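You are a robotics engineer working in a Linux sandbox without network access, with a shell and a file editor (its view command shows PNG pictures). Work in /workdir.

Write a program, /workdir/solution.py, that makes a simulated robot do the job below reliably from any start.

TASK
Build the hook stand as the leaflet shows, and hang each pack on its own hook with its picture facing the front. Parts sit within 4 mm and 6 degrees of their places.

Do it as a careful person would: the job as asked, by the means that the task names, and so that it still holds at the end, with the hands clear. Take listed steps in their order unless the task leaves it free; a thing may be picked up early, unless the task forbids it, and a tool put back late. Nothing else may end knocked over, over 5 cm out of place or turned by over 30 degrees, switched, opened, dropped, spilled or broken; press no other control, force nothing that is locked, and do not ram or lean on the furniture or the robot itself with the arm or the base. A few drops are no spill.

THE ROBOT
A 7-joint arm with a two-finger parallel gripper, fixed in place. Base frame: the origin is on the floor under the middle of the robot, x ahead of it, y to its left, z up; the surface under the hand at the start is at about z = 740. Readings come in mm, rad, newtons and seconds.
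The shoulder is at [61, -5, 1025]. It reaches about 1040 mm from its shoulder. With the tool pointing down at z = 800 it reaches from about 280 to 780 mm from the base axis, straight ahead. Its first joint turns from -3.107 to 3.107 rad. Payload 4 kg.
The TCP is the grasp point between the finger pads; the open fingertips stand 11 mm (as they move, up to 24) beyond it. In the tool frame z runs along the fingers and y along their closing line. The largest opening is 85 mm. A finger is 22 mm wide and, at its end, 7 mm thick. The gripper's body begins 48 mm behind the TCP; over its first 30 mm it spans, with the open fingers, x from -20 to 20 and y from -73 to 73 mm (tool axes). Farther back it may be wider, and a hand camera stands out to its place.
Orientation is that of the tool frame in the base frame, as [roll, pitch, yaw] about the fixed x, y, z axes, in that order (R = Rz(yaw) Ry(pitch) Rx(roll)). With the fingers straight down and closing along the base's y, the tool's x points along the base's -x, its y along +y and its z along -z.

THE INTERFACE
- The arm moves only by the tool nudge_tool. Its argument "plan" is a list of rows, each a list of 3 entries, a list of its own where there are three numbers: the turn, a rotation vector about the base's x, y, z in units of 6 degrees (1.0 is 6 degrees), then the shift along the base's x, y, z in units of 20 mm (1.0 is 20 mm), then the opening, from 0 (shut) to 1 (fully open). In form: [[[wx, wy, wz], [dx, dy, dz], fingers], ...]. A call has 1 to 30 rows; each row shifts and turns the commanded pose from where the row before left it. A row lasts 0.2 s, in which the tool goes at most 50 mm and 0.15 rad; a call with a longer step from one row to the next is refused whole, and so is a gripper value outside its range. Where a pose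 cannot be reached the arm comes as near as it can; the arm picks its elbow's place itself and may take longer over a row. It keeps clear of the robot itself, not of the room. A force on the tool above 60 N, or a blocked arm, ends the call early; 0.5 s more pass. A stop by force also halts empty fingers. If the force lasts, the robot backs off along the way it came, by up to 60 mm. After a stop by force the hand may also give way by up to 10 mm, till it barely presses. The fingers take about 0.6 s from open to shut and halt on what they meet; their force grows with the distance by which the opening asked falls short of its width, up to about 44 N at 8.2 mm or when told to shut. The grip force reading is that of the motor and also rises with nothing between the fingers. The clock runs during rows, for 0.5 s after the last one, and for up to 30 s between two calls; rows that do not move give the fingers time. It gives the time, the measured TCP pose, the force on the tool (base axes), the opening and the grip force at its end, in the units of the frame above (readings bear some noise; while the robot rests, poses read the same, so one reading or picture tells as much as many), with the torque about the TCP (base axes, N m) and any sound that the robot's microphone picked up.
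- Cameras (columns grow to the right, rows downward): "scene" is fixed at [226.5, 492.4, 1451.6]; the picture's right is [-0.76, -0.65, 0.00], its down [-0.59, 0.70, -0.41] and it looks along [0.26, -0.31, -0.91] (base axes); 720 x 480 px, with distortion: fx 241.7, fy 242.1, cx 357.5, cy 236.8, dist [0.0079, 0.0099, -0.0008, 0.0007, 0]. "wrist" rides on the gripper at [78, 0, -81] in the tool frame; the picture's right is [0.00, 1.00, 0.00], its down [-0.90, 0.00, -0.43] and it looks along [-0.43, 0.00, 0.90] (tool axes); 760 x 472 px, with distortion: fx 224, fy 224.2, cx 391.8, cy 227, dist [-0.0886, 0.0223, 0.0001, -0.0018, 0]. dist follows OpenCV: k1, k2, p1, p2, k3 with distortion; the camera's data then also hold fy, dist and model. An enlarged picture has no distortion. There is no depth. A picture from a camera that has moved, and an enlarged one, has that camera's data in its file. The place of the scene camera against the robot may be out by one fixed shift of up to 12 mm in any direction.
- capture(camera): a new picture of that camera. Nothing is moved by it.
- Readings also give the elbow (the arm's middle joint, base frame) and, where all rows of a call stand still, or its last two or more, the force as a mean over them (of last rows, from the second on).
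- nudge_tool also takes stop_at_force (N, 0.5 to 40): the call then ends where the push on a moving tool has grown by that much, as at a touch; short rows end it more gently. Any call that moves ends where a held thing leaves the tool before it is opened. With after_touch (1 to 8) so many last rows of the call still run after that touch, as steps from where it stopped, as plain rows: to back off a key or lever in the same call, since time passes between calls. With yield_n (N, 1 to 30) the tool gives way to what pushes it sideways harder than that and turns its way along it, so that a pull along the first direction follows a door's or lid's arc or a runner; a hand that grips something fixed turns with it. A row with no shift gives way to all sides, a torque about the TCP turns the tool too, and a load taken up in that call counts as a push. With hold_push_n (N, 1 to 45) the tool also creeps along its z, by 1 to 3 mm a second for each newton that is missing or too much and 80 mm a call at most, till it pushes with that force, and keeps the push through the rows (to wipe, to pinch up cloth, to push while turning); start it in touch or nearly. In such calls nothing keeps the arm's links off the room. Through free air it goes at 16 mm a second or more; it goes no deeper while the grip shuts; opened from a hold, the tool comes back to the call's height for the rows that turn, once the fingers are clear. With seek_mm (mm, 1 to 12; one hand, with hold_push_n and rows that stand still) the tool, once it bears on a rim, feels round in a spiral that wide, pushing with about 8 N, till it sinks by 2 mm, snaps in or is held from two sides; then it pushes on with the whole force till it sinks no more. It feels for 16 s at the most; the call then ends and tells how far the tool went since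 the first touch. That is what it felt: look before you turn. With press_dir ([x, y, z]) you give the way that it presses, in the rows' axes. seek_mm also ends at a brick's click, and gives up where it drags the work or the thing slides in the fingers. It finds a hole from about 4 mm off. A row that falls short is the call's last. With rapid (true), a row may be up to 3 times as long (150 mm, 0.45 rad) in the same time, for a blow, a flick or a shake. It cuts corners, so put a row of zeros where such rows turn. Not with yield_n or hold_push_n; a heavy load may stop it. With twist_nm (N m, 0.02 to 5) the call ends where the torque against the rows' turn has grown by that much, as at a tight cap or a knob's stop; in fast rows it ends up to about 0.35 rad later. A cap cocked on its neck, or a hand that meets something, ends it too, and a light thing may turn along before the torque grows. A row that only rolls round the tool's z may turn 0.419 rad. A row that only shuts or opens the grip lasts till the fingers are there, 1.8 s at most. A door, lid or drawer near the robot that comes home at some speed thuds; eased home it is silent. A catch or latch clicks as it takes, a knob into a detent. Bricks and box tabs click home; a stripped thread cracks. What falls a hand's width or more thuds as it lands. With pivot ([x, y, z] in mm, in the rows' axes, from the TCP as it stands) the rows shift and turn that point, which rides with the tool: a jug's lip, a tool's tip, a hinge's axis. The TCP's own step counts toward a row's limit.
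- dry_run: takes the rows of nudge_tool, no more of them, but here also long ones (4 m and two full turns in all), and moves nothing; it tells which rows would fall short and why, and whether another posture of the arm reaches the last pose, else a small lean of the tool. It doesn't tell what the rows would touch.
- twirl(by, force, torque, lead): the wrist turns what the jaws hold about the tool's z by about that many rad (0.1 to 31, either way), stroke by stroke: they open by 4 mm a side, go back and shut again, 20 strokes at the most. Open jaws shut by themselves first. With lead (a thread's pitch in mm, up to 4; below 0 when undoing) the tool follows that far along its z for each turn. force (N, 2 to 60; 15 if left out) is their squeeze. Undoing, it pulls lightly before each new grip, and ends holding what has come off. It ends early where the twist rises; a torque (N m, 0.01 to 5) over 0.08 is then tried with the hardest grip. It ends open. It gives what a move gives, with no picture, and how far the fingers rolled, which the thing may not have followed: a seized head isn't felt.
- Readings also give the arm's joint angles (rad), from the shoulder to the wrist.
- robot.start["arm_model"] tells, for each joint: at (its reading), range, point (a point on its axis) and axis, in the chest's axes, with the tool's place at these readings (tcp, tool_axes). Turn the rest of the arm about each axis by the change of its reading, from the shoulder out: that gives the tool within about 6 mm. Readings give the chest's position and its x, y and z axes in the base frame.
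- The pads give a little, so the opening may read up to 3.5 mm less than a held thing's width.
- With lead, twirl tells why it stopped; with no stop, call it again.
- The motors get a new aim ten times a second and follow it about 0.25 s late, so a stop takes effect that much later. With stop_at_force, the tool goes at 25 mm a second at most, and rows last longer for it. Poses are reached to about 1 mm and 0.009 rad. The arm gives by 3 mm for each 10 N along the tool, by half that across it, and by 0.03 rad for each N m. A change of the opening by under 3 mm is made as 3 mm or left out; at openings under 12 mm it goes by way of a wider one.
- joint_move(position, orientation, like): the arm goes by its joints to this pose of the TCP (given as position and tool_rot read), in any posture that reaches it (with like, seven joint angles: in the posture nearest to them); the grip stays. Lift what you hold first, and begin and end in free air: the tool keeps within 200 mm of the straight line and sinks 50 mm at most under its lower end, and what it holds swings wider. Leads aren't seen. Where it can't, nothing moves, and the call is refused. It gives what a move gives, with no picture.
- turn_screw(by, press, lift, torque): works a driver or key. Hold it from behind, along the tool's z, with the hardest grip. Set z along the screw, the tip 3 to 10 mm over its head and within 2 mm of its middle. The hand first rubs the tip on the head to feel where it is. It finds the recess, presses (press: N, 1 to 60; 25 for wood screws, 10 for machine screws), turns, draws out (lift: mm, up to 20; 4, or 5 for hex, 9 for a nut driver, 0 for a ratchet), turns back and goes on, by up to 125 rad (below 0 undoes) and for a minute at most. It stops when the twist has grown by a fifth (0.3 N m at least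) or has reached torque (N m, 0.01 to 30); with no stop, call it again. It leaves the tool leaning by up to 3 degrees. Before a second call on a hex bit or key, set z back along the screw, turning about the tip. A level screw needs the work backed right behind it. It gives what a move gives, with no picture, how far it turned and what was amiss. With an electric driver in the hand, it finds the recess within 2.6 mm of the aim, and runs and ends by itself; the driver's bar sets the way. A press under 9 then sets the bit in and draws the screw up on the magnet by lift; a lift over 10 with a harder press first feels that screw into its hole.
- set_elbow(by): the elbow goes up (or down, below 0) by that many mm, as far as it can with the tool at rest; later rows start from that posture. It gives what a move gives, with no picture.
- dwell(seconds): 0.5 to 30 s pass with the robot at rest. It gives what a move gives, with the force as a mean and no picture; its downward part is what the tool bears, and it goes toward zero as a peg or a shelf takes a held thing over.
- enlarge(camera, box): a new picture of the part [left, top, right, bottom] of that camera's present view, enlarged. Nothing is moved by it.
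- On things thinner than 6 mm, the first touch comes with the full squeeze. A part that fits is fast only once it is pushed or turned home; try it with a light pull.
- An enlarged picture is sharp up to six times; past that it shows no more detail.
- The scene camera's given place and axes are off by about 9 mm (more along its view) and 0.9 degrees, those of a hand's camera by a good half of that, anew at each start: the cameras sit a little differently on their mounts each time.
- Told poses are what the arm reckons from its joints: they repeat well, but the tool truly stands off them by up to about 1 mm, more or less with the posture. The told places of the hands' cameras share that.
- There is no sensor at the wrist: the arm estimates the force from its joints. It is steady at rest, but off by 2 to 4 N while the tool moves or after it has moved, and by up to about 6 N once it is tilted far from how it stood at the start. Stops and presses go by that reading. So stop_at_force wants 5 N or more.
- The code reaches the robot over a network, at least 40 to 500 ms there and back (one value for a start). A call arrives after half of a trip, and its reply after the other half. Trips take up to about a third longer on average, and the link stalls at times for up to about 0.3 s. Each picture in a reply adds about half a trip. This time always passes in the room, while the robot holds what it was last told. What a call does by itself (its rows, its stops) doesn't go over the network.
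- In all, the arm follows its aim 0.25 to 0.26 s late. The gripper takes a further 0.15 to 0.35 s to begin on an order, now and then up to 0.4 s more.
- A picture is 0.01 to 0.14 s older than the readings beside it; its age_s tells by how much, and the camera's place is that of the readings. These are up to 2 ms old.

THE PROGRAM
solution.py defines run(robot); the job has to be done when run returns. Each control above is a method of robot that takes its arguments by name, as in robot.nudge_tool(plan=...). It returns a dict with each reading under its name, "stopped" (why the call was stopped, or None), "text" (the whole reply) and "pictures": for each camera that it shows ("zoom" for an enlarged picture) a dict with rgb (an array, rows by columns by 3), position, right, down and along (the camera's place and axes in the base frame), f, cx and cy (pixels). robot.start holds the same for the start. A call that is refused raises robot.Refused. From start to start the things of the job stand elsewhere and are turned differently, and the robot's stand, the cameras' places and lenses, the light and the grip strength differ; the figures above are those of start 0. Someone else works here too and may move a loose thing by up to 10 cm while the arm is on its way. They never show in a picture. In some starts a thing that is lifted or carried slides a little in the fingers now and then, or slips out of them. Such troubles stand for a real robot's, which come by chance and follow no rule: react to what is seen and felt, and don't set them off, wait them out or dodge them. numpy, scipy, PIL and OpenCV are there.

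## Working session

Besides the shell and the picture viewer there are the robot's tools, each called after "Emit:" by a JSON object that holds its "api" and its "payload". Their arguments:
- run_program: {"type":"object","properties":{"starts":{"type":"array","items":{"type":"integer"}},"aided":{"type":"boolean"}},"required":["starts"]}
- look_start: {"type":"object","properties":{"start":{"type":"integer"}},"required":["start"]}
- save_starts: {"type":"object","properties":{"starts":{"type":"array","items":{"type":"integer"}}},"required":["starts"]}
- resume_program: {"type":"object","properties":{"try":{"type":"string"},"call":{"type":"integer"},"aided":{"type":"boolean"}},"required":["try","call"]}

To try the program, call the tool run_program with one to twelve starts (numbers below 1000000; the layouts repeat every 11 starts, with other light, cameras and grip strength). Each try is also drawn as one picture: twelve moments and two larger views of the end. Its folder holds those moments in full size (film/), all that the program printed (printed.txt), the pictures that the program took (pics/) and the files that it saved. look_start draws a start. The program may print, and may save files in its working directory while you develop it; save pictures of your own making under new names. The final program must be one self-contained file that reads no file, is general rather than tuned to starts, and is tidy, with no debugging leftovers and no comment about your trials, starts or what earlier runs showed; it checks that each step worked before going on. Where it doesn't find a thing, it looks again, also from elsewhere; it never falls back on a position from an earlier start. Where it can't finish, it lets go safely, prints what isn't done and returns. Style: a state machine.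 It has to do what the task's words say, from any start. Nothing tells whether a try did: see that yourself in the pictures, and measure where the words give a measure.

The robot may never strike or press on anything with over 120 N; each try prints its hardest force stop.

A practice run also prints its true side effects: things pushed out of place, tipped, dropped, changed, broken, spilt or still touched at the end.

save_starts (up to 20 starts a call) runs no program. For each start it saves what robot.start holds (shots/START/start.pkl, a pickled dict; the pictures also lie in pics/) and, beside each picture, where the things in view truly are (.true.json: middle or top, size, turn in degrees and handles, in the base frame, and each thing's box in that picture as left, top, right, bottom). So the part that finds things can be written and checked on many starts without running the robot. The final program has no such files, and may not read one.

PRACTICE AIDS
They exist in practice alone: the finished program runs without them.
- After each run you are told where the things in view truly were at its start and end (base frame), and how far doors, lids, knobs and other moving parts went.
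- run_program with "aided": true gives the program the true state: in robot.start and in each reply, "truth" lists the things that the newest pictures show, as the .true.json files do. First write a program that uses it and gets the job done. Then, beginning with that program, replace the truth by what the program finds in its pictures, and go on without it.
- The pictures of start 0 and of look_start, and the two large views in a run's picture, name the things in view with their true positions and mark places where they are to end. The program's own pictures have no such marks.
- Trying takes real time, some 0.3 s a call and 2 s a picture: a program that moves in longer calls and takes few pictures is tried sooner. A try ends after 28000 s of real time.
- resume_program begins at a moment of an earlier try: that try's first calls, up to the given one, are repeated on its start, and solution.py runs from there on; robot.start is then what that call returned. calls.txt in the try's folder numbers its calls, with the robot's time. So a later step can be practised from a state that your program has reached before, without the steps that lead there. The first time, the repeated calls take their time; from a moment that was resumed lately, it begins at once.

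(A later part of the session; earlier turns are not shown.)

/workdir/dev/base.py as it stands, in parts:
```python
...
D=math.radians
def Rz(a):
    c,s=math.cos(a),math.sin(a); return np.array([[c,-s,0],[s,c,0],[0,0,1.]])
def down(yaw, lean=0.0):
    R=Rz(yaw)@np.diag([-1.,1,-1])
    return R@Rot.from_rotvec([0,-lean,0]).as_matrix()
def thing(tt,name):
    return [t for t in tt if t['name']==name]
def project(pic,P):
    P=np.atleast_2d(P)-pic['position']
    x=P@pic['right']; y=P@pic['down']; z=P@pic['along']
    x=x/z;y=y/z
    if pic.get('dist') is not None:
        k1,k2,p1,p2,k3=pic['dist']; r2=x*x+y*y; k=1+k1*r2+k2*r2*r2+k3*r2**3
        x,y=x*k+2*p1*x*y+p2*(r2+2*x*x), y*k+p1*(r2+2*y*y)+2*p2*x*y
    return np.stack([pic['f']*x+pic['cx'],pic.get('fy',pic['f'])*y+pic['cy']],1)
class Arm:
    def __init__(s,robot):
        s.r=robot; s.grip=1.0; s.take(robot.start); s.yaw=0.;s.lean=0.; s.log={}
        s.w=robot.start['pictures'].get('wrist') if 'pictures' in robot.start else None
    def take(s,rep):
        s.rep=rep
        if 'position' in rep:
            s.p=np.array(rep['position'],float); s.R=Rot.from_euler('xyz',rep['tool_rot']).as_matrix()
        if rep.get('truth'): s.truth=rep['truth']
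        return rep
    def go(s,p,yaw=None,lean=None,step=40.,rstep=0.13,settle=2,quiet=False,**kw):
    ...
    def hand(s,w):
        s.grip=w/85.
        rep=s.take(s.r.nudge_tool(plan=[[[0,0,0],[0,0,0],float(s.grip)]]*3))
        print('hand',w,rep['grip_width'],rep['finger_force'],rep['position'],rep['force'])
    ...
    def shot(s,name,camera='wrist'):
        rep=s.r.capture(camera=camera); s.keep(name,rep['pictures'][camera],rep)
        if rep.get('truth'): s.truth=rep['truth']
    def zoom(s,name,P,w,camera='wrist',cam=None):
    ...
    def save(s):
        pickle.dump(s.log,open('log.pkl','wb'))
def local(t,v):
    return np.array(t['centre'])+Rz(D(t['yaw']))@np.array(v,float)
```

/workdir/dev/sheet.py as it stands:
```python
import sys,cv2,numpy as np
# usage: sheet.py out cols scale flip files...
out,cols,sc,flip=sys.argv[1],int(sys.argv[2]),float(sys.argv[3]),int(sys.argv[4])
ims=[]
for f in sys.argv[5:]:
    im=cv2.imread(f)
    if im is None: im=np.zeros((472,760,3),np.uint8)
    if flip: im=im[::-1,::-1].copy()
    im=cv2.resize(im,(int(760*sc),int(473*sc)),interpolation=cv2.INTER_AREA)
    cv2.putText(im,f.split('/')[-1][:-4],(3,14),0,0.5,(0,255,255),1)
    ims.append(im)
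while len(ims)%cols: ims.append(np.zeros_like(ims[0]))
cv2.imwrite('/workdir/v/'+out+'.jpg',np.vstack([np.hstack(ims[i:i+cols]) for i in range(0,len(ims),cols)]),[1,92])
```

```bash
cd /workdir/runs/005_start0; grep -v "^touch\|^push\|^stopped" printed.txt | sed -E 's/\[[^]]*\]$//; s/err (\[[^]]*\]) \[[^]]*\]/err \1/' | cut -c1-130 | head -105; python3 ../../dev/sheet.py a 3 0.6 1 post0_{pre,w,z}.png bar_{pre,w,z}.png hook0_{w,z}.png hook1_z.png hook2_z.png st_z.png st_z2.png
```

```text
go [ 435.  331. 1000.] err [-0.8 -0.5  0.7] t 4.3 F [0.5, -0.1, 0.6] w 45.2 0.0 
go [435. 331. 935.] err [ 0.3 -0.5 -0.8] t 5.9 F [-0.8, 1.0, 0.2] w 45.2 0.1 
go [435. 331. 883.] err [ 0.1  0.  -0.1] t 8.5 F [1.1, 0.0, 2.0] w 45.2 0.1 
hand 0 14.8 44.1 [434.6, 331.4, 883.2] 
go [435. 331. 923.] err [ 0.1 -0.2  0.5] t 12.8 F [0.5, 0.1, 0.8] w 14.8 43.9 
go [435. 331. 980.] err [0.1 0.3 0. ] t 14.4 F [0.7, 0.1, -0.5] w 14.8 43.6 
go [206.2 578.9 980. ] err [-0.1 -0.3 -0.5] t 17.5 F [0.4, -0.5, -0.3] w 14.8 43.4 
go [206.2 578.9 930. ] err [ 0.4 -0.6  0. ] t 19.1 F [-0.3, -0.6, 0.9] w 14.8 44.0 
go [206.6 578.3 880. ] err [-0.9  0.2  7. ] t 24.8 F [0.6, -0.1, 2.5] w 14.8 44.1 
go [205.7 578.5 879. ] err [-0.1  0.1  8. ] t 26.2 F [0.2, -3.8, 13.6] w 14.8 43.7 
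go [205.6 578.6 882. ] err [0.2 0.1 4.9] t 27.4 F [-0.8, -5.2, 20.7] w 14.8 44.2 
hand 45 44.8 0.0 [205.7, 578.7, 887.0] 
go [205.7 578.7 957. ] err [  0.8   0.  -12.7] t 31.4 F [-0.1, 0.3, -0.2] w 44.8 0.0 
   T stand foot [270.0, 477.0, 761.0] -41.0 0 
   T square post [457.0, 374.0, 823.0] -27.0 0 
   T square post [206.0, 578.0, 827.0] -41.0 0 
go [ 457.  374. 1000.] err [-0.3  0.5 -0.8] t 34.9 F [-0.4, 0.5, 1.3] w 44.8 0.1 
go [457. 374. 935.] err [ 0.3 -0.3  0. ] t 36.6 F [0.2, 0.7, 2.8] w 44.8 0.0 
go [457. 374. 883.] err [-0.8  0.   0.4] t 39.1 F [-0.4, 0.1, 0.1] w 44.8 0.0 
hand 0 14.8 43.9 [456.2, 374.0, 883.4] 
go [457. 374. 923.] err [ 0.8  0.3 -0.2] t 43.4 F [-0.5, 0.6, -0.5] w 14.8 44.0 
go [457. 374. 980.] err [0.3 0.1 0.1] t 45.1 F [-0.3, 0.4, -0.1] w 14.8 43.9 
go [379.8 428.  980. ] err [-0.6 -0.2  0.4] t 46.9 F [-0.1, -0.8, 0.2] w 14.8 43.7 
go [379.8 428.  930. ] err [ 0.  -0.1 -0.8] t 48.5 F [-0.2, -0.8, 0.5] w 14.8 43.9 
go [379.8 427.9 879.2] err [0.2 0.6 8.2] t 54.0 F [0.5, 0.2, 2.0] w 14.8 44.5 
go [380.  428.5 879.4] err [0.2 0.2 8. ] t 55.5 F [-2.1, -0.9, 13.5] w 14.8 43.8 
go [380.2 428.7 882.4] err [0.  0.1 4.9] t 56.7 F [-2.8, -3.2, 21.6] w 14.8 43.6 
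hand 45 44.8 0.0 [380.5, 428.9, 887.4] 
go [380.5 428.9 957.4] err [ -0.4  -1.  -13.1] t 60.6 F [-1.0, -0.7, 0.8] w 44.8 0.1 
   T stand foot [270.0, 477.0, 761.0] -41.0 0 
   T square post [381.0, 428.0, 827.0] -41.0 0 
   T square post [206.0, 578.0, 827.0] -41.0 0 
go [ 154.4  408.9 1000. ] err [-0.1 -0.4  0.5] t 64.2 F [0.7, -0.4, 1.1] w 44.8 0.1 
go [154.4 408.9 830. ] err [ 0.1  0.6 -0.8] t 66.5 F [-0.8, 0.7, 1.0] w 44.8 0.0 
go [154.4 408.9 770. ] err [-0.2 -0.4  0.2] t 69.0 F [0.7, 0.1, 0.2] w 44.8 0.1 
hand 0 8.0 43.4 [154.3, 408.7, 770.5] 
go [ 154.4  408.9 1000. ] err [ 0.2 -0.3  0. ] t 73.5 F [-0.9, 1.4, -0.4] w 8.0 43.6 
go [ 265.8  527.  1000. ] err [-0.6  0.6 -0.8] t 76.3 F [0.0, 0.5, -0.2] w 8.0 44.1 
go [265.8 527.  945. ] err [ 0.  -0.4  0.1] t 77.9 F [0.2, -0.5, -0.9] w 8.0 44.0 
go [265.8 526.6 900.1] err [ 0.2  0.8 12.3] t 82.7 F [-0.1, 0.7, 1.2] w 8.0 44.0 
go [266.  527.4 904.4] err [-0.2  0.4  8. ] t 84.2 F [-0.1, -1.3, 11.2] w 8.0 43.6 
go [265.8 527.8 907.4] err [0.3 0.5 5. ] t 85.4 F [-1.2, -2.7, 19.0] w 8.0 43.8 
hand 45 45.2 0.0 [266.0, 528.3, 912.5] 
go [266.  528.3 982.5] err [  0.   -2.  -12.9] t 89.5 F [0.2, 0.6, -0.3] w 45.2 0.0 
   T stand foot [270.0, 477.0, 761.0] -41.0 0 
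   T square post [381.0, 428.0, 827.0] -41.0 0 
   T crossbar [293.0, 504.0, 894.0] -41.0 0 
go [ 426.6  276.9 1000. ] err [-0.5  0.3  0.2] t 93.5 F [-0.6, 0.2, 0.2] w 35.3 0.0 
go [426.6 276.9 850. ] err [-0.  -0.  -0.8] t 95.5 F [-1.0, -0.4, 1.7] w 35.3 0.0 
go [426.6 276.9 795. ] err [-0.4 -0.4  0.1] t 98.2 F [-0.8, -0.4, 1.3] w 35.3 0.1 
hand 0 13.7 44.0 [426.1, 276.5, 795.2] 
go [426.6 276.9 835. ] err [ 0.9  0.3 -0.1] t 102.2 F [-0.8, 0.4, -0.1] w 13.7 43.8 
go [ 426.6  276.9 1000. ] err [-0.4 -0.8  0.5] t 104.5 F [-0.4, -0.2, -0.3] w 13.7 43.7 
go [ 238.6  550.7 1000. ] err [-0.6  0.6  0.1] t 107.9 F [0.0, 0.2, 0.5] w 13.7 43.8 
go [238.6 550.7 955. ] err [ 0.2 -0.2  0. ] t 109.6 F [-0.6, 0.5, 1.2] w 13.7 43.5 
go [238.8 550.5 900. ] err [ 0.1  0.8 43.3] t 113.1 F [0.3, 0.3, 1.4] w 13.7 43.1 
go [238.9 551.3 938.3] err [0.1 0.  4.9] t 114.3 F [0.4, -1.4, 7.6] w 13.7 43.4 
hand 35 35.0 0.3 [239.1, 551.1, 943.2] 
go [ 239.1  551.1 1013.2] err [-0.4 -0.4 -5.4] t 118.2 F [0.2, 0.6, 1.2] w 35.0 0.1 
   T stand foot [270.0, 477.0, 761.0] -41.0 0 
   T crossbar [293.0, 504.0, 894.0] -41.0 0 
   T loop hook [119.0, 395.0, 754.0] -26.0 5 
go [ 400.6  224.9 1000. ] err [-0.3  0.3  0.8] t 122.2 F [-0.2, 0.5, 1.0] w 35.0 0.1 
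go [400.6 224.9 850. ] err [ 0.1 -0.3 -0.6] t 124.2 F [-1.5, 1.1, 0.9] w 35.0 0.1 
go [400.6 224.9 795. ] err [-0.2  0.6 -0.1] t 126.8 F [1.0, 0.2, 1.1] w 35.0 0.2 
hand 0 13.7 44.1 [400.5, 225.6, 795.1] 
go [400.6 224.9 835. ] err [ 0.4 -0.3  0.1] t 131.1 F [-0.5, 0.0, -0.3] w 13.7 43.4 
go [ 400.6  224.9 1000. ] err [-0.2  0.1  0.7] t 133.3 F [-0.4, 1.2, -0.1] w 13.7 44.5 
go [ 293.   503.4 1000. ] err [-0.8  0.1 -1.4] t 136.8 F [-0.1, 0.4, 1.1] w 13.7 44.2 
go [293.  503.4 955. ] err [0.4 0.2 0.5] t 138.4 F [-1.6, 0.6, -0.1] w 13.7 43.6 
go [293.4 503.6 900.5] err [ 0.6  1.1 42.7] t 141.8 F [0.5, 0.8, 2.7] w 13.7 43.3 
go [294.  504.7 938.2] err [-0.5 -0.5  4.9] t 143.1 F [0.5, 0.9, 7.8] w 13.7 43.7 
hand 35 35.0 0.7 [293.5, 504.2, 943.2] 
go [ 293.5  504.2 1013.2] err [-0.1 -0.5 -5. ] t 147.2 F [-0.1, 0.2, -0.5] w 35.0 0.0 
   T stand foot [270.0, 477.0, 761.0] -41.0 0 
   T crossbar [293.0, 504.0, 894.0] -41.0 0 
   T loop hook [119.0, 395.0, 754.0] -26.0 5 
   T loop hook [309.0, 283.0, 752.0] -74.0 90 
   T loop hook [347.0, 187.0, 771.0] -117.0 1 
go [ 374.6  173.9 1000. ] err [-0.2 -0.4  0.9] t 151.1 F [-0.7, 0.5, 1.1] w 35.0 0.0 
go [374.6 173.9 850. ] err [ 0.6  0.4 -0.8] t 153.2 F [0.3, -0.1, 1.6] w 35.0 0.1 
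go [374.6 173.9 795. ] err [ 0.1 -0.7  0.3] t 155.7 F [-1.4, 1.2, 0.3] w 35.0 0.1 
hand 0 13.7 43.4 [374.8, 173.2, 795.6] 
go [374.6 173.9 835. ] err [ 0.3  0.3 -0.1] t 159.8 F [-0.2, -0.8, 1.4] w 13.7 43.8 
go [ 374.6  173.9 1000. ] err [-0.4  0.5  0. ] t 162.1 F [-1.0, 0.0, 0.5] w 13.7 43.9 
go [ 347.3  456.2 1000. ] err [ 0.3 -0.9 -0.8] t 165.5 F [-0.7, -0.1, 0.2] w 13.7 44.2 
go [347.3 456.2 955. ] err [ 0.4 -0.4  0.8] t 167.1 F [1.3, 0.9, -0.4] w 13.7 43.9 
go [347.7 455.8 900.8] err [ 0.2  0.9 12.7] t 172.7 F [0.0, 1.1, 2.2] w 13.7 44.0 
go [347.9 456.7 908.5] err [0.4 0.4 5. ] t 173.9 F [-1.3, 0.0, 9.2] w 13.7 43.9 
hand 35 35.0 0.2 [348.3, 457.0, 913.6] 
go [348.3 457.  983.6] err [-0.4 -0.9 -5.2] t 177.8 F [0.0, 0.8, 1.4] w 35.0 0.1 
   T stand foot [270.0, 477.0, 761.0] -41.0 0 
   T crossbar [293.0, 504.0, 894.0] -41.0 0 
   T loop hook [119.0, 395.0, 754.0] -26.0 5 
   T loop hook [309.0, 283.0, 752.0] -74.0 90 
   T loop hook [328.0, 433.0, 888.0] -41.0 2 
go [ 204.4  401.5 1000. ] err [-0.3 -0.   0.4] t 181.6 F [1.3, 1.3, 1.6] w 35.0 0.1 
go [ 233.4  464.5 1000.4] err [-0.3 -0.5 -0.5] t 183.8 F [-0.6, 1.0, 1.1] w 35.0 0.1 
go [ 204.4  401.5 1000. ] err [0.9 0.1 0.5] t 188.9 F [-0.3, 0.1, 0.0] w 35.0 0.0 
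```

View /workdir/v/a.jpg

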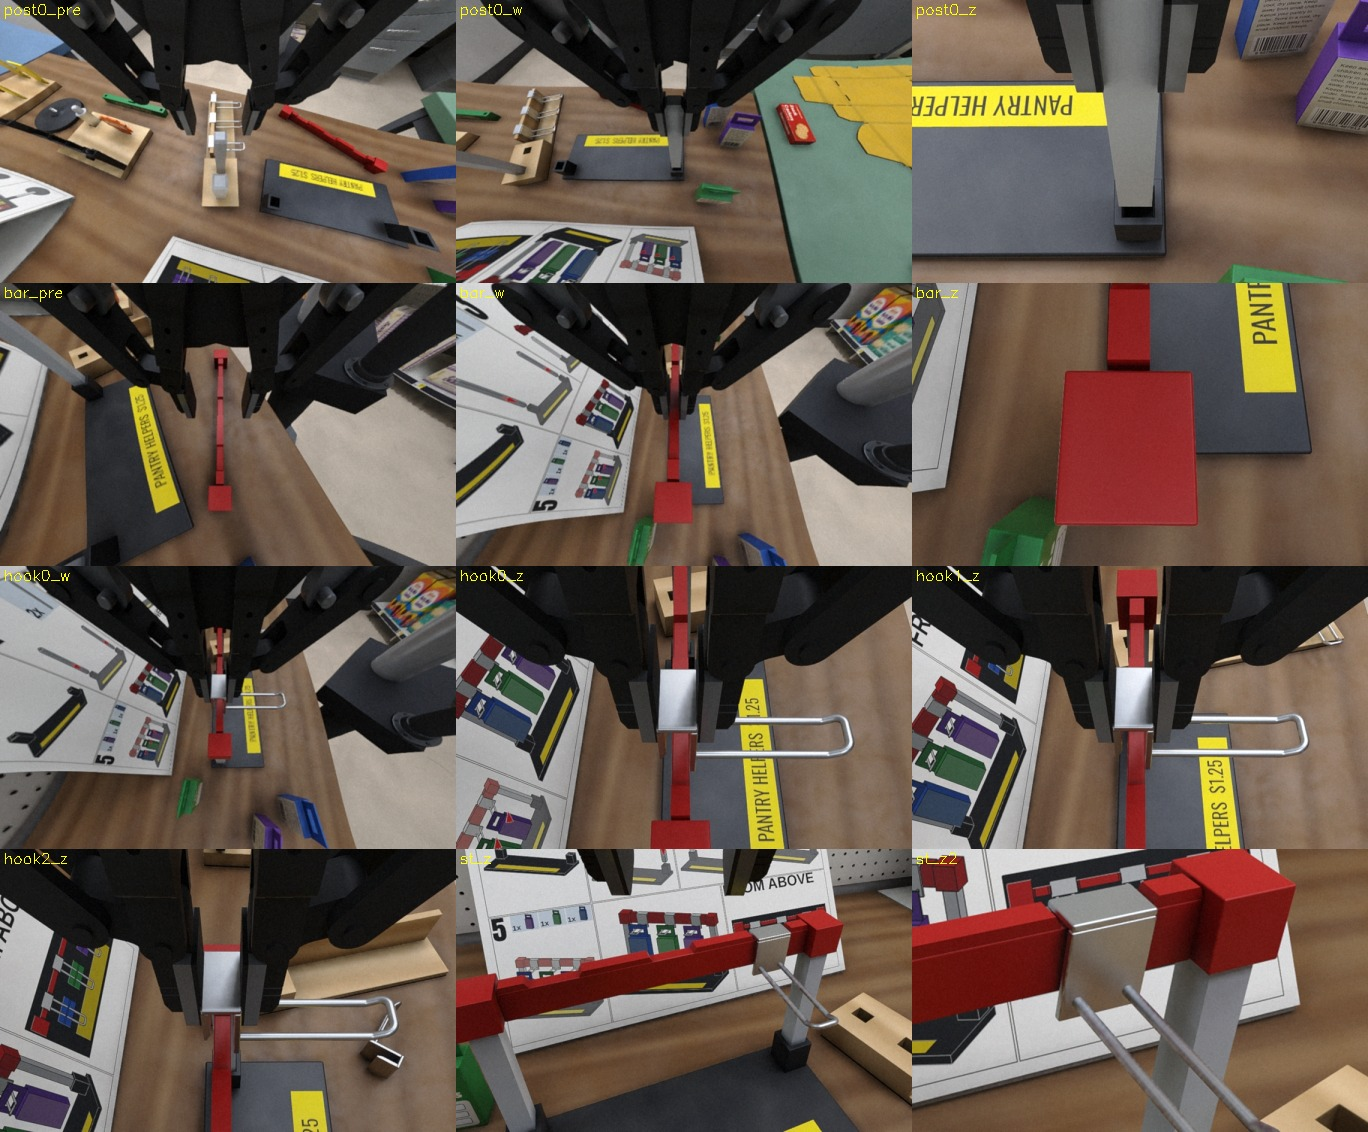

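Emit:
{"api": "save_starts", "payload": {"starts": [11,12,13,14,15,16,17,18,19,20,21,22,23,24,25,26,27,28,29,30]}}

```text
shots/11: start.pkl, pics/000_scene.true.json, pics/000_wrist.true.json
shots/12: start.pkl, pics/000_scene.true.json, pics/000_wrist.true.json
shots/13: start.pkl, pics/000_scene.true.json, pics/000_wrist.true.json
shots/14: start.pkl, pics/000_scene.true.json, pics/000_wrist.true.json
shots/15: start.pkl, pics/000_scene.true.json, pics/000_wrist.true.json
shots/16: start.pkl, pics/000_scene.true.json, pics/000_wrist.true.json
shots/17: start.pkl, pics/000_scene.true.json, pics/000_wrist.true.json
shots/18: start.pkl, pics/000_scene.true.json, pics/000_wrist.true.json
shots/19: start.pkl, pics/000_scene.true.json, pics/000_wrist.true.json
shots/20: start.pkl, pics/000_scene.true.json, pics/000_wrist.true.json
shots/21: start.pkl, pics/000_scene.true.json, pics/000_wrist.true.json
shots/22: start.pkl, pics/000_scene.true.json, pics/000_wrist.true.json
shots/23: start.pkl, pics/000_scene.true.json, pics/000_wrist.true.json
shots/24: start.pkl, pics/000_scene.true.json, pics/000_wrist.true.json
shots/25: start.pkl, pics/000_scene.true.json, pics/000_wrist.true.json
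shots/26: start.pkl, pics/000_scene.true.json, pics/000_wrist.true.json
shots/27: start.pkl, pics/000_scene.true.json, pics/000_wrist.true.json
shots/28: start.pkl, pics/000_scene.true.json, pics/000_wrist.true.json
shots/29: start.pkl, pics/000_scene.true.json, pics/000_wrist.true.json
shots/30: start.pkl, pics/000_scene.true.json, pics/000_wrist.true.json
```

```bash
cd /workdir/dev; cat > t1.py <<'EOF'
from base import *
import json
out=[]
for i in range(31):
    s=pickle.load(open(f'../shots/{i}/start.pkl','rb'))
    t={}
    for c in ['scene','wrist']:
        for th in json.load(open(f'../shots/{i}/pics/000_{c}.true.json'))['things']: t[th['name']]=th
    f=t['stand foot']
    print(i,f['centre'][:2],f['yaw'],t['crossbar']['centre'][:2],t.get('leaflet',{}).get('centre'),t.get('leaflet',{}).get('yaw'),s['position'],s['pictures']['scene']['position'])
    c=np.array(f['centre']); u=np.array([1,-1,0])/2**.5; v=np.array([1,1,0])/2**.5
    c=c+v*130; c[2]=740; up=v*0.47+np.array([0,0,0.88])
    a,b=np.meshgrid(np.arange(-300,300,2.2),np.arange(300,-60,-2.2))
    X=c+a[...,None]*u+b[...,None]*up
    p=s['pictures']['scene']; uv=project(p,X.reshape(-1,3)).reshape(a.shape+(2,)).astype(np.float32)
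    im=cv2.remap(p['rgb'][:,:,::-1].copy(),uv[...,0],uv[...,1],cv2.INTER_CUBIC); cv2.putText(im,str(i),(3,14),0,0.5,(0,0,255),2); out.append(im)
out=out[:30]
cv2.imwrite('../v/a.jpg',np.vstack([np.hstack(out[i:i+5]) for i in range(0,30,5)]))
EOF
python3 t1.py
```

```text
0 [270.0, 477.0] -41.0 [169.0, 376.0] None None [405.7, 216.7, 1086.5] [ 226.5  492.4 1451.6]
1 [428.0, 554.0] -35.0 [275.0, 406.0] None None [229.6, 398.6, 1083.4] [  66.   646.  1295.6]
2 [411.0, 487.0] -42.0 [244.0, 417.0] None None [460.2, -9.6, 1047.6] [  67.7  500.1 1296.8]
3 [460.0, 511.0] 145.0 [309.0, 375.0] None None [460.0, 289.7, 1066.3] [ 399.7 -626.6 1306.4]
4 [376.0, 526.0] -137.0 [99.0, 615.0] None None [247.6, 387.4, 1081.1] [ 407.1 -631.  1460.5]
5 [337.0, 555.0] -58.0 [177.0, 436.0] None None [447.5, 95.3, 1045.4] [  65.4  649.3 1454.8]
6 [434.0, 487.0] -58.0 [197.0, 435.0] None None [145.6, 436.1, 1018.4] [ 403.9 -475.8 1311.2]
7 [395.0, 550.0] 160.0 [322.0, 426.0] None None [289.6, 357.1, 1059.4] [ 228.2  641.1 1293.1]
8 [297.0, 571.0] 138.0 [143.0, 537.0] None None [459.2, 33.7, 1023.0] [ 389.5  641.7 1453.9]
9 [349.0, 614.0] -45.0 [286.0, 463.0] None None [256.3, 381.3, 1084.2] [  65.2  498.3 1294.7]
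10 [324.0, 491.0] -42.0 [205.0, 389.0] [435.0, 663.0, 873.0] -39.0 [297.1, 351.5, 1022.7] [ 392.7 -633.7 1297. ]
11 [270.0, 477.0] -41.0 [169.0, 376.0] [471.0, 610.0, 873.0] -41.0 [413.3, 352.3, 989.0] [ 226.1  643.  1451.3]
12 [428.0, 554.0] -35.0 [275.0, 406.0] None None [472.3, 268.9, 1000.5] [ 400.1  494.3 1290.1]
13 [411.0, 487.0] -42.0 [244.0, 417.0] None None [290.2, 357.0, 1063.7] [ 232.1  649.5 1452.6]
14 [460.0, 511.0] 145.0 [309.0, 375.0] None None [454.9, -1.8, 1085.5] [  58.3  635.8 1456.1]
15 [376.0, 526.0] -137.0 [99.0, 615.0] None None [473.0, 223.6, 1031.6] [ 395.1 -475.7 1314.1]
16 [337.0, 555.0] -58.0 [177.0, 436.0] None None [244.3, 342.4, 1028.6] [ 225.2  497.3 1290.1]
17 [434.0, 487.0] -58.0 [197.0, 435.0] None None [498.7, 125.1, 1008.2] [ 233.6  647.2 1454.2]
18 [395.0, 550.0] 160.0 [322.0, 426.0] None None [459.1, -14.9, 1046.1] [ 220.1  637.5 1453.3]
19 [297.0, 571.0] 138.0 [143.0, 537.0] None None [176.4, 387.0, 1000.1] [ 218.   641.9 1291.3]
20 [349.0, 614.0] -45.0 [286.0, 463.0] None None [199.6, 414.1, 1078.1] [  58.3  648.8 1450.9]
21 [324.0, 491.0] -42.0 [205.0, 389.0] None None [403.2, 130.3, 1078.0] [ 223.7  638.8 1452.4]
22 [270.0, 477.0] -41.0 [169.0, 376.0] [471.0, 610.0, 873.0] -41.0 [325.8, 324.4, 1063.3] [  52.2  640.2 1451.5]
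23 [428.0, 554.0] -35.0 [275.0, 406.0] None None [538.6, -72.4, 1002.0] [ 223.8 -626.5 1307.2]
24 [411.0, 487.0] -42.0 [244.0, 417.0] None None [431.5, -27.7, 1078.9] [ 231.   494.7 1452.7]
25 [460.0, 511.0] 145.0 [309.0, 375.0] None None [498.1, -38.3, 1052.1] [ 230.2  640.  1454.4]
26 [376.0, 526.0] -137.0 [99.0, 615.0] None None [69.1, 454.2, 1046.6] [ 395.  -482.9 1457.6]
27 [337.0, 555.0] -58.0 [177.0, 436.0] None None [438.3, 174.1, 1020.4] [  64.   506.4 1454.8]
28 [434.0, 487.0] -58.0 [197.0, 435.0] None None [539.6, -66.6, 1002.5] [ 397.3  635.9 1294.5]
29 [395.0, 550.0] 160.0 [322.0, 426.0] None None [132.6, 408.3, 1009.8] [ 223.3  647.1 1450.3]
30 [297.0, 571.0] 138.0 [143.0, 537.0] None None [477.0, 260.9, 1009.0] [ 394.3 -628.2 1304.5]
```

View /workdir/v/a.jpg

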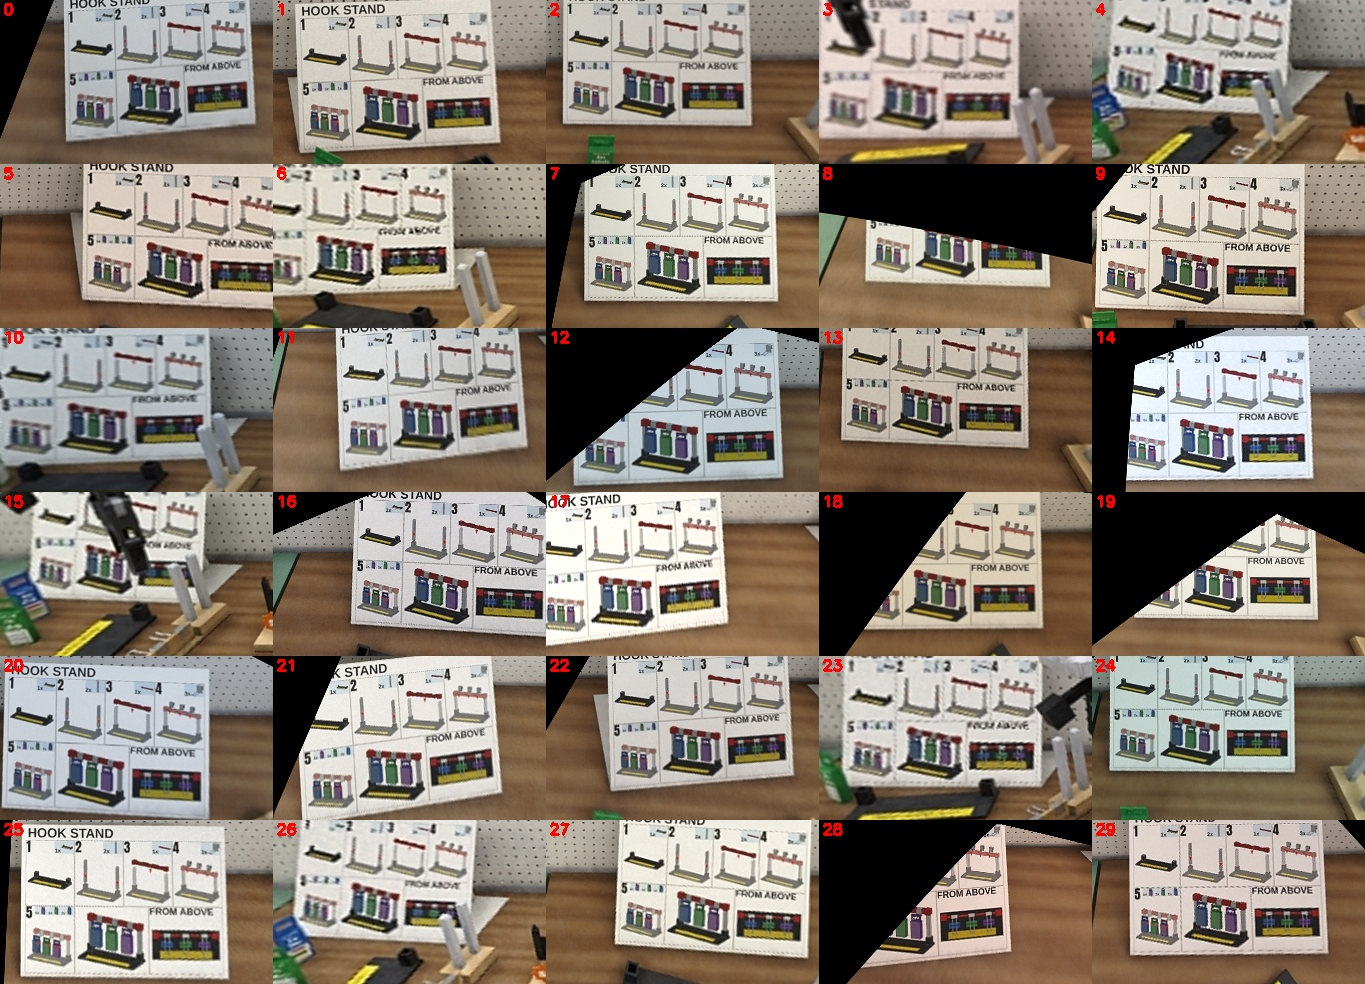

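```bash
cd /workdir; cat > dev/e4.py <<'EOF'
def run(robot):
    try: main(robot)
    finally: A.save()
def main(robot):
    global A
    A=a=Arm(robot); T=a.truth; sc=robot.start['pictures']['scene']
    f=thing(T,'stand foot')[0]
    def at(t,x,y,z):
        p=local(t,[x,y,0]); p[2]=z; return p
    Z=[[0,0,0],[0,0,0],1.0]
    tgt=np.array([280,560,1020.])
    a.go(tgt,D(-104))
    for i in range(3):
        r=a.take(robot.nudge_tool(plan=[Z]*2)); print('zero',r['position'],r['tool_rot'],r['force'])
    for i in range(5):
        Rw=down(D(-104)); w=Rot.from_matrix(Rw@a.R.T).as_rotvec()
        r=a.take(robot.nudge_tool(plan=[[list(w/D(6)),list((tgt-a.p)/20),1.0],Z])); print('corr',r['position'],np.round(Rot.from_matrix(Rw@a.R.T).as_rotvec(),4),r['force'])
    for i in range(6):
        r=a.take(robot.nudge_tool(plan=[[[0,0,0],[0.02,0,0],1.0],Z])); print('step.4',r['position'],r['tool_rot'])
    r=robot.dry_run(plan=[[[0,0,0],[5,5,0],1.0],[[0,0,0],[3,3,0],1.0],[[0,0,0],[-8,-8,0],1.0],[[0,0,20],[0,0,0],1.0],[[0,0,20],[0,0,0],1.0]]); print(r)
    r=robot.dry_run(plan=[[[0,0,0],[1,1,0],1.0]]); print(r)
    for k,y in enumerate([-104,-14]):
        a.go([300,588,1030],D(y))
        for w in (85,46,14):
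            a.hand(w); a.zoom(f'g{k}_{w}',a.p+[0,0,70],400,'scene',sc)
            if k==0: a.shot(f'fw{w}')
    a.hand(50)
    fy=D(f['yaw'])
    a.go(at(f,115,35,1000)*[.9,.9,1],fy-D(90),-0.3)
    a.go(at(f,115,35,850)); a.go(at(f,115,35,788),step=10); a.hand(0)
    d=Rz(fy)@[0,-1,0]
    for i in range(4):
        r=a.go(a.p+d*15,step=4,settle=0,stop_at_force=25); print(r['wrist_torque'])
    a.go(a.p,a.yaw+D(-10),rstep=0.02)
    a.go(a.p+[0,0,3],step=1); print(a.rep['wrist_torque'])
    a.go(a.p+[0,0,-3],step=1)
    a.hand(50); a.go(a.p+[-30,-30,120]); a.shot('end')
EOF
cat dev/base.py dev/e4.py > solution.py
```

```text
(no output)
```

Emit:
{"api": "run_program", "payload": {"starts": [1], "aided": true}}

```text
start 1: the program ran to its end; ended at 82 s after 49 calls; force stops 0; side effects: none; picture: runs/007_start1/film.png
truly, at the start (base frame, mm): stand foot middle [428.0, 554.0, 761.0], turned -35.0 degrees; square post middle [680.0, 372.0, 823.0], turned -66.0 degrees; square post middle [636.0, 353.0, 823.0], turned -66.0 degrees; crossbar middle [275.0, 406.0, 752.0], turned -30.0 degrees; loop hook middle [583.0, 344.0, 771.0], turned -156.0 degrees; bag clip pack middle [213.0, 645.0, 792.0], turned -24.0 degrees; loop hook middle [530.0, 321.0, 771.0], turned -156.0 degrees; jar label pack middle [322.0, 719.0, 792.0], turned -73.0 degrees; loop hook middle [477.0, 298.0, 771.0], turned -156.0 degrees; drying sachet pack middle [174.0, 572.0, 792.0], turned -63.0 degrees
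truly, at the end (base frame, mm): stand foot middle [410.0, 530.0, 761.0], turned -45.0 degrees; square post middle [680.0, 372.0, 823.0], turned -66.0 degrees; square post middle [636.0, 353.0, 823.0], turned -66.0 degrees; crossbar middle [275.0, 406.0, 752.0], turned -30.0 degrees; loop hook middle [583.0, 344.0, 771.0], turned -156.0 degrees; bag clip pack middle [213.0, 645.0, 792.0], turned -24.0 degrees; loop hook middle [530.0, 321.0, 771.0], turned -156.0 degrees; jar label pack middle [322.0, 719.0, 792.0], turned -73.0 degrees; loop hook middle [477.0, 298.0, 771.0], turned -156.0 degrees; drying sachet pack middle [174.0, 572.0, 792.0], turned -63.0 degrees; hook block middle [577.0, 327.0, 762.0], turned -156.0 degrees; leaflet middle [554.0, 707.0, 873.0], turned -43.0 degrees; sale flash middle [705.0, 182.0, 783.0], turned -45.0 degrees; sign frame middle [786.0, 206.0, 799.0], turned -45.0 degrees; fitting block middle [758.0, 178.0, 749.0], turned -45.0 degrees; top rail middle [673.0, 93.0, 751.0], turned -45.0 degrees
85.2 0.0 [300.3, 587.6, 1030.2] [-0.3, 0.4, 0.5]
hand 46 46.0 0.0 [300.3, 587.6, 1030.2] [-0.3, 0.4, 0.6]
hand 14 14.0 0.0 [300.3, 587.6, 1030.2] [-0.3, 0.3, 0.5]
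go [ 300.  588. 1030.] err [ 0.4 -0.6 -0.1] [ 0.0008 -0.0033 -0.0022] t 39.8 F [-3.1, -0.3, 0.5] w 14.0 0.0 [1.215, 0.873, 0.126, 0.555, -0.094, 1.714, 1.749]
hand 85 85.2 0.1 [300.4, 587.4, 1029.9] [-3.1, -0.2, 0.5]
hand 46 46.0 0.0 [300.4, 587.4, 1029.9] [-3.1, -0.2, 0.5]
hand 14 14.0 0.1 [300.4, 587.4, 1029.9] [-3.1, -0.2, 0.5]
hand 50 50.0 0.0 [300.4, 587.4, 1029.9] [-3.0, -0.1, 0.5]
go [ 488.  465. 1000.] err [-0.6  0.7  0.1] [-0.0009 -0.0012  0.0016] t 55.3 F [-1.0, 0.8, 1.3] w 50.0 0.0 [1.072, 0.621, 0.496, 1.234, -0.405, 1.075, 0.408]
go [542.3 516.7 850. ] err [-0.3  0.3 -0.4] [ 0.0031 -0.0026  0.0019] t 57.6 F [-0.6, 0.2, 0.6] w 50.0 0.1 [0.986, 0.93, 0.415, 1.124, -0.508, 0.878, 0.463]
go [542.3 516.7 788. ] err [ 0.1  0.3 -0.2] [ 0.0031 -0.0026  0.0019] t 60.4 F [-0.5, 0.4, 2.1] w 50.0 0.1 [0.979, 1.012, 0.394, 1.168, -0.56, 0.761, 0.513]
hand 0 24.0 22.9 [542.3, 516.6, 788.8] [0.6, -0.3, 1.6]
go [533.7 504.3 788.8] err [ 3.7  1.9 -0.8] [ 0.0104 -0.0009 -0.0213] t 64.5 F [7.7, 3.5, 0.2] w 24.0 22.3 [0.979, 0.983, 0.386, 1.232, -0.569, 0.721, 0.52]
[0.18, 0.09, -0.47]
go [528.8 493.9 788. ] err [ 0.2 -1.  -0.5] [-0.0039 -0.0038 -0.0066] t 66.3 F [5.6, 5.8, 0.9] w 25.6 22.8 [0.981, 0.958, 0.38, 1.292, -0.56, 0.695, 0.545]
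[-0.4, -0.17, -0.76]
go [520.4 480.6 787.5] err [ 0.5 -0.5 -0.4] [ 0.0041 -0.0011 -0.0065] t 68.0 F [6.6, 3.2, 3.0] w 26.8 23.4 [0.969, 0.927, 0.356, 1.363, -0.569, 0.649, 0.581]
[-0.24, 0.18, -0.65]
go [512.3 467.8 787.1] err [-1.1 -1.3 -0.7] [-0.0063  0.0085  0.0081] t 69.9 F [6.3, 3.4, 1.4] w 27.6 22.5 [0.96, 0.901, 0.342, 1.417, -0.564, 0.634, 0.611]
[-0.31, 0.0, -0.6]
go [511.2 466.5 786.4] err [-2.4 -0.7  0.6] [-0.0074  0.0025  0.0126] t 73.0 F [1.2, -2.1, -0.3] w 24.4 22.9 [1.049, 0.908, 0.443, 1.438, -0.602, 0.623, 0.438]
go [508.8 465.8 790. ] err [-0.2 -0.2 -3.1] [ 0.0038  0.001  -0.0003] t 75.0 F [1.8, -1.3, -2.4] w 24.0 22.6 [1.047, 0.902, 0.44, 1.45, -0.611, 0.606, 0.435]
[0.07, -0.31, -0.49]
go [508.6 465.6 783.9] err [0.  0.  3.1] [ 0.0025 -0.0003 -0.0009] t 77.1 F [1.4, -2.3, 0.0] w 24.0 22.2 [1.047, 0.902, 0.438, 1.452, -0.611, 0.604, 0.435]
hand 50 49.6 0.1 [507.5, 467.7, 788.4] [-1.2, -0.5, 0.4]
go [477.5 437.7 908.4] err [-0.6  0.2  0.4] [-0.0009 -0.0066  0.0069] t 81.2 F [-1.4, 0.1, 0.8] w 49.6 0.0 [1.152, 0.66, 0.565, 1.517, -0.499, 0.787, 0.363]
```

```bash
cd /workdir/runs/007_start1; head -19 printed.txt | cut -c1-1200; python3 ../../dev/sheet.py a 3 0.6 0 g0_{85,46,14}.png g1_{85,46,14}.png
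```

```text
go [ 280.  560. 1020.] err [-0.2 -0.4  0.5] [ 0.004  -0.0006 -0.0004] t 4.0 F [-1.9, -0.2, 0.3] w 85.2 0.1 [1.34, 0.754, 0.375, 0.846, -0.255, 1.573, 0.264]
zero [279.7, 559.5, 1020.7] [3.14, -0.004, 1.326] [-1.9, -0.1, 0.4]
zero [279.7, 559.5, 1020.6] [3.14, -0.004, 1.326] [-1.9, -0.1, 0.4]
zero [279.7, 559.5, 1020.6] [3.142, -0.004, 1.326] [-1.9, -0.1, 0.4]
corr [279.8, 559.6, 1020.7] [0.0052 0.0003 0.0004] [-2.3, 0.5, 1.4]
corr [279.9, 560.8, 1019.3] [-0.004   0.0006  0.0004] [-1.7, 0.8, 0.4]
corr [280.7, 559.5, 1020.1] [0.0055 0.0013 0.0004] [-0.5, 1.2, 0.1]
corr [279.5, 559.9, 1019.9] [-0.0035  0.0025  0.0005] [-0.7, 0.4, 0.5]
corr [280.2, 559.9, 1019.3] [ 0.0016 -0.0062  0.0005] [-0.8, 0.5, 0.4]
step.4 [280.2, 560.1, 1019.6] [-3.136, 0.002, 1.326]
step.4 [281.0, 560.0, 1019.7] [-3.136, 0.002, 1.326]
step.4 [280.9, 560.0, 1019.6] [-3.136, 0.002, 1.326]
step.4 [280.9, 560.0, 1019.6] [-3.136, 0.002, 1.326]
step.4 [282.5, 560.5, 1019.5] [-3.136, 0.002, 1.326]
step.4 [282.4, 560.5, 1019.6] [-3.136, 0.002, 1.326]
{'stopped': None, 'text': 'would fall short: row 1, 2, 3, 5 (row 1: joint 4 at its end (1 is at the shoulder); short by 71.0 mm and 0.0 rad; another posture of the arm reaches the last pose)', 'would fall short': 'row 1, 2, 3, 5 (row 1: joint 4 at its end (1 is at the shoulder); short by 71.0 mm and 0.0 rad; another posture of the arm reaches the last pose)', 'truth': [{'name': 'stand foot', 'centre': [428.0, 554.0, 761.0], 'size': [260.0, 110.0, 42.0], 'yaw': -35.0, 'tilt': 0, 'foot_top_z': [740.0, 782.0]}, {'name': 'square post', 'centre': [680.0, 372.0, 823.0], 'size': [15.0, 15.0, 150.0], 'yaw': -66.0, 'tilt': 0, 'foot_top_z': [748.0, 898.0]}, {'name': 'square post', 'centre': [636.0, 353.0, 823.0], 'size': [15.0, 15.0, 150.0], 'yaw': -66.0, 'tilt':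 0, 'foot_top_z': [748.0, 898.0]}, {'name': 'crossbar', 'centre': [275.0, 406.0, 752.0], 'size': [254.0, 24.0, 25.0], 'yaw': -30.0, 'tilt': 0, 'foot_top_z': [740.0, 765.0]}, {'name': 'loop hook', 'centre': [583.0, 344.0, 771.0], 'size': [26.0, 76.0, 32.0], 'yaw': -156.0, 'tilt': 1, 'foot_top_z': [754.0, 788.0]}, {'name': 'bag clip pack', 'centre': [213.0, 645.0, 792.0], 'size': [46.0, 22.0, 104.0], 'yaw': -24.0, 'tilt': 0, 'foot_top_
{'stopped': None, 'text': 'every row is in reach', 'every row is in reach': '', 'truth': [{'name': 'stand foot', 'centre': [428.0, 554.0, 761.0], 'size': [260.0, 110.0, 42.0], 'yaw': -35.0, 'tilt': 0, 'foot_top_z': [740.0, 782.0]}, {'name': 'square post', 'centre': [680.0, 372.0, 823.0], 'size': [15.0, 15.0, 150.0], 'yaw': -66.0, 'tilt': 0, 'foot_top_z': [748.0, 898.0]}, {'name': 'square post', 'centre': [636.0, 353.0, 823.0], 'size': [15.0, 15.0, 150.0], 'yaw': -66.0, 'tilt': 0, 'foot_top_z': [748.0, 898.0]}, {'name': 'crossbar', 'centre': [275.0, 406.0, 752.0], 'size': [254.0, 24.0, 25.0], 'yaw': -30.0, 'tilt': 0, 'foot_top_z': [740.0, 765.0]}, {'name': 'loop hook', 'centre': [583.0, 344.0, 771.0], 'size': [26.0, 76.0, 32.0], 'yaw': -156.0, 'tilt': 1, 'foot_top_z': [754.0, 788.0]}, {'name': 'bag clip pack', 'centre': [213.0, 645.0, 792.0], 'size': [46.0, 22.0, 104.0], 'yaw': -24.0, 'tilt': 0, 'foot_top_z': [740.0, 844.0]}, {'name': 'loop hook', 'centre': [530.0, 321.0, 771.0], 'size': [26.0, 76.0, 32.0], 'yaw': -156.0, 'tilt': 1, 'foot_top_z': [754.0, 788.0]}, {'name': 'jar label pack', 'centre': [322.0, 719.0, 792.0], 'size': [46.0, 22.0, 104.0], 'yaw': -73.0, 'tilt': 0, 'foot_t
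go [ 300.  588. 1030.] err [ 0.4 -0.4  0. ] [0.0006 0.0025 0.0015] t 26.0 F [-0.4, 0.4, 0.5] w 85.2 0.0 [1.271, 0.883, 0.358, 0.55, -0.281, 1.735, 0.243]
hand 85 85.2 0.0 [300.3, 587.6, 1030.2] [-0.3, 0.4, 0.5]
```

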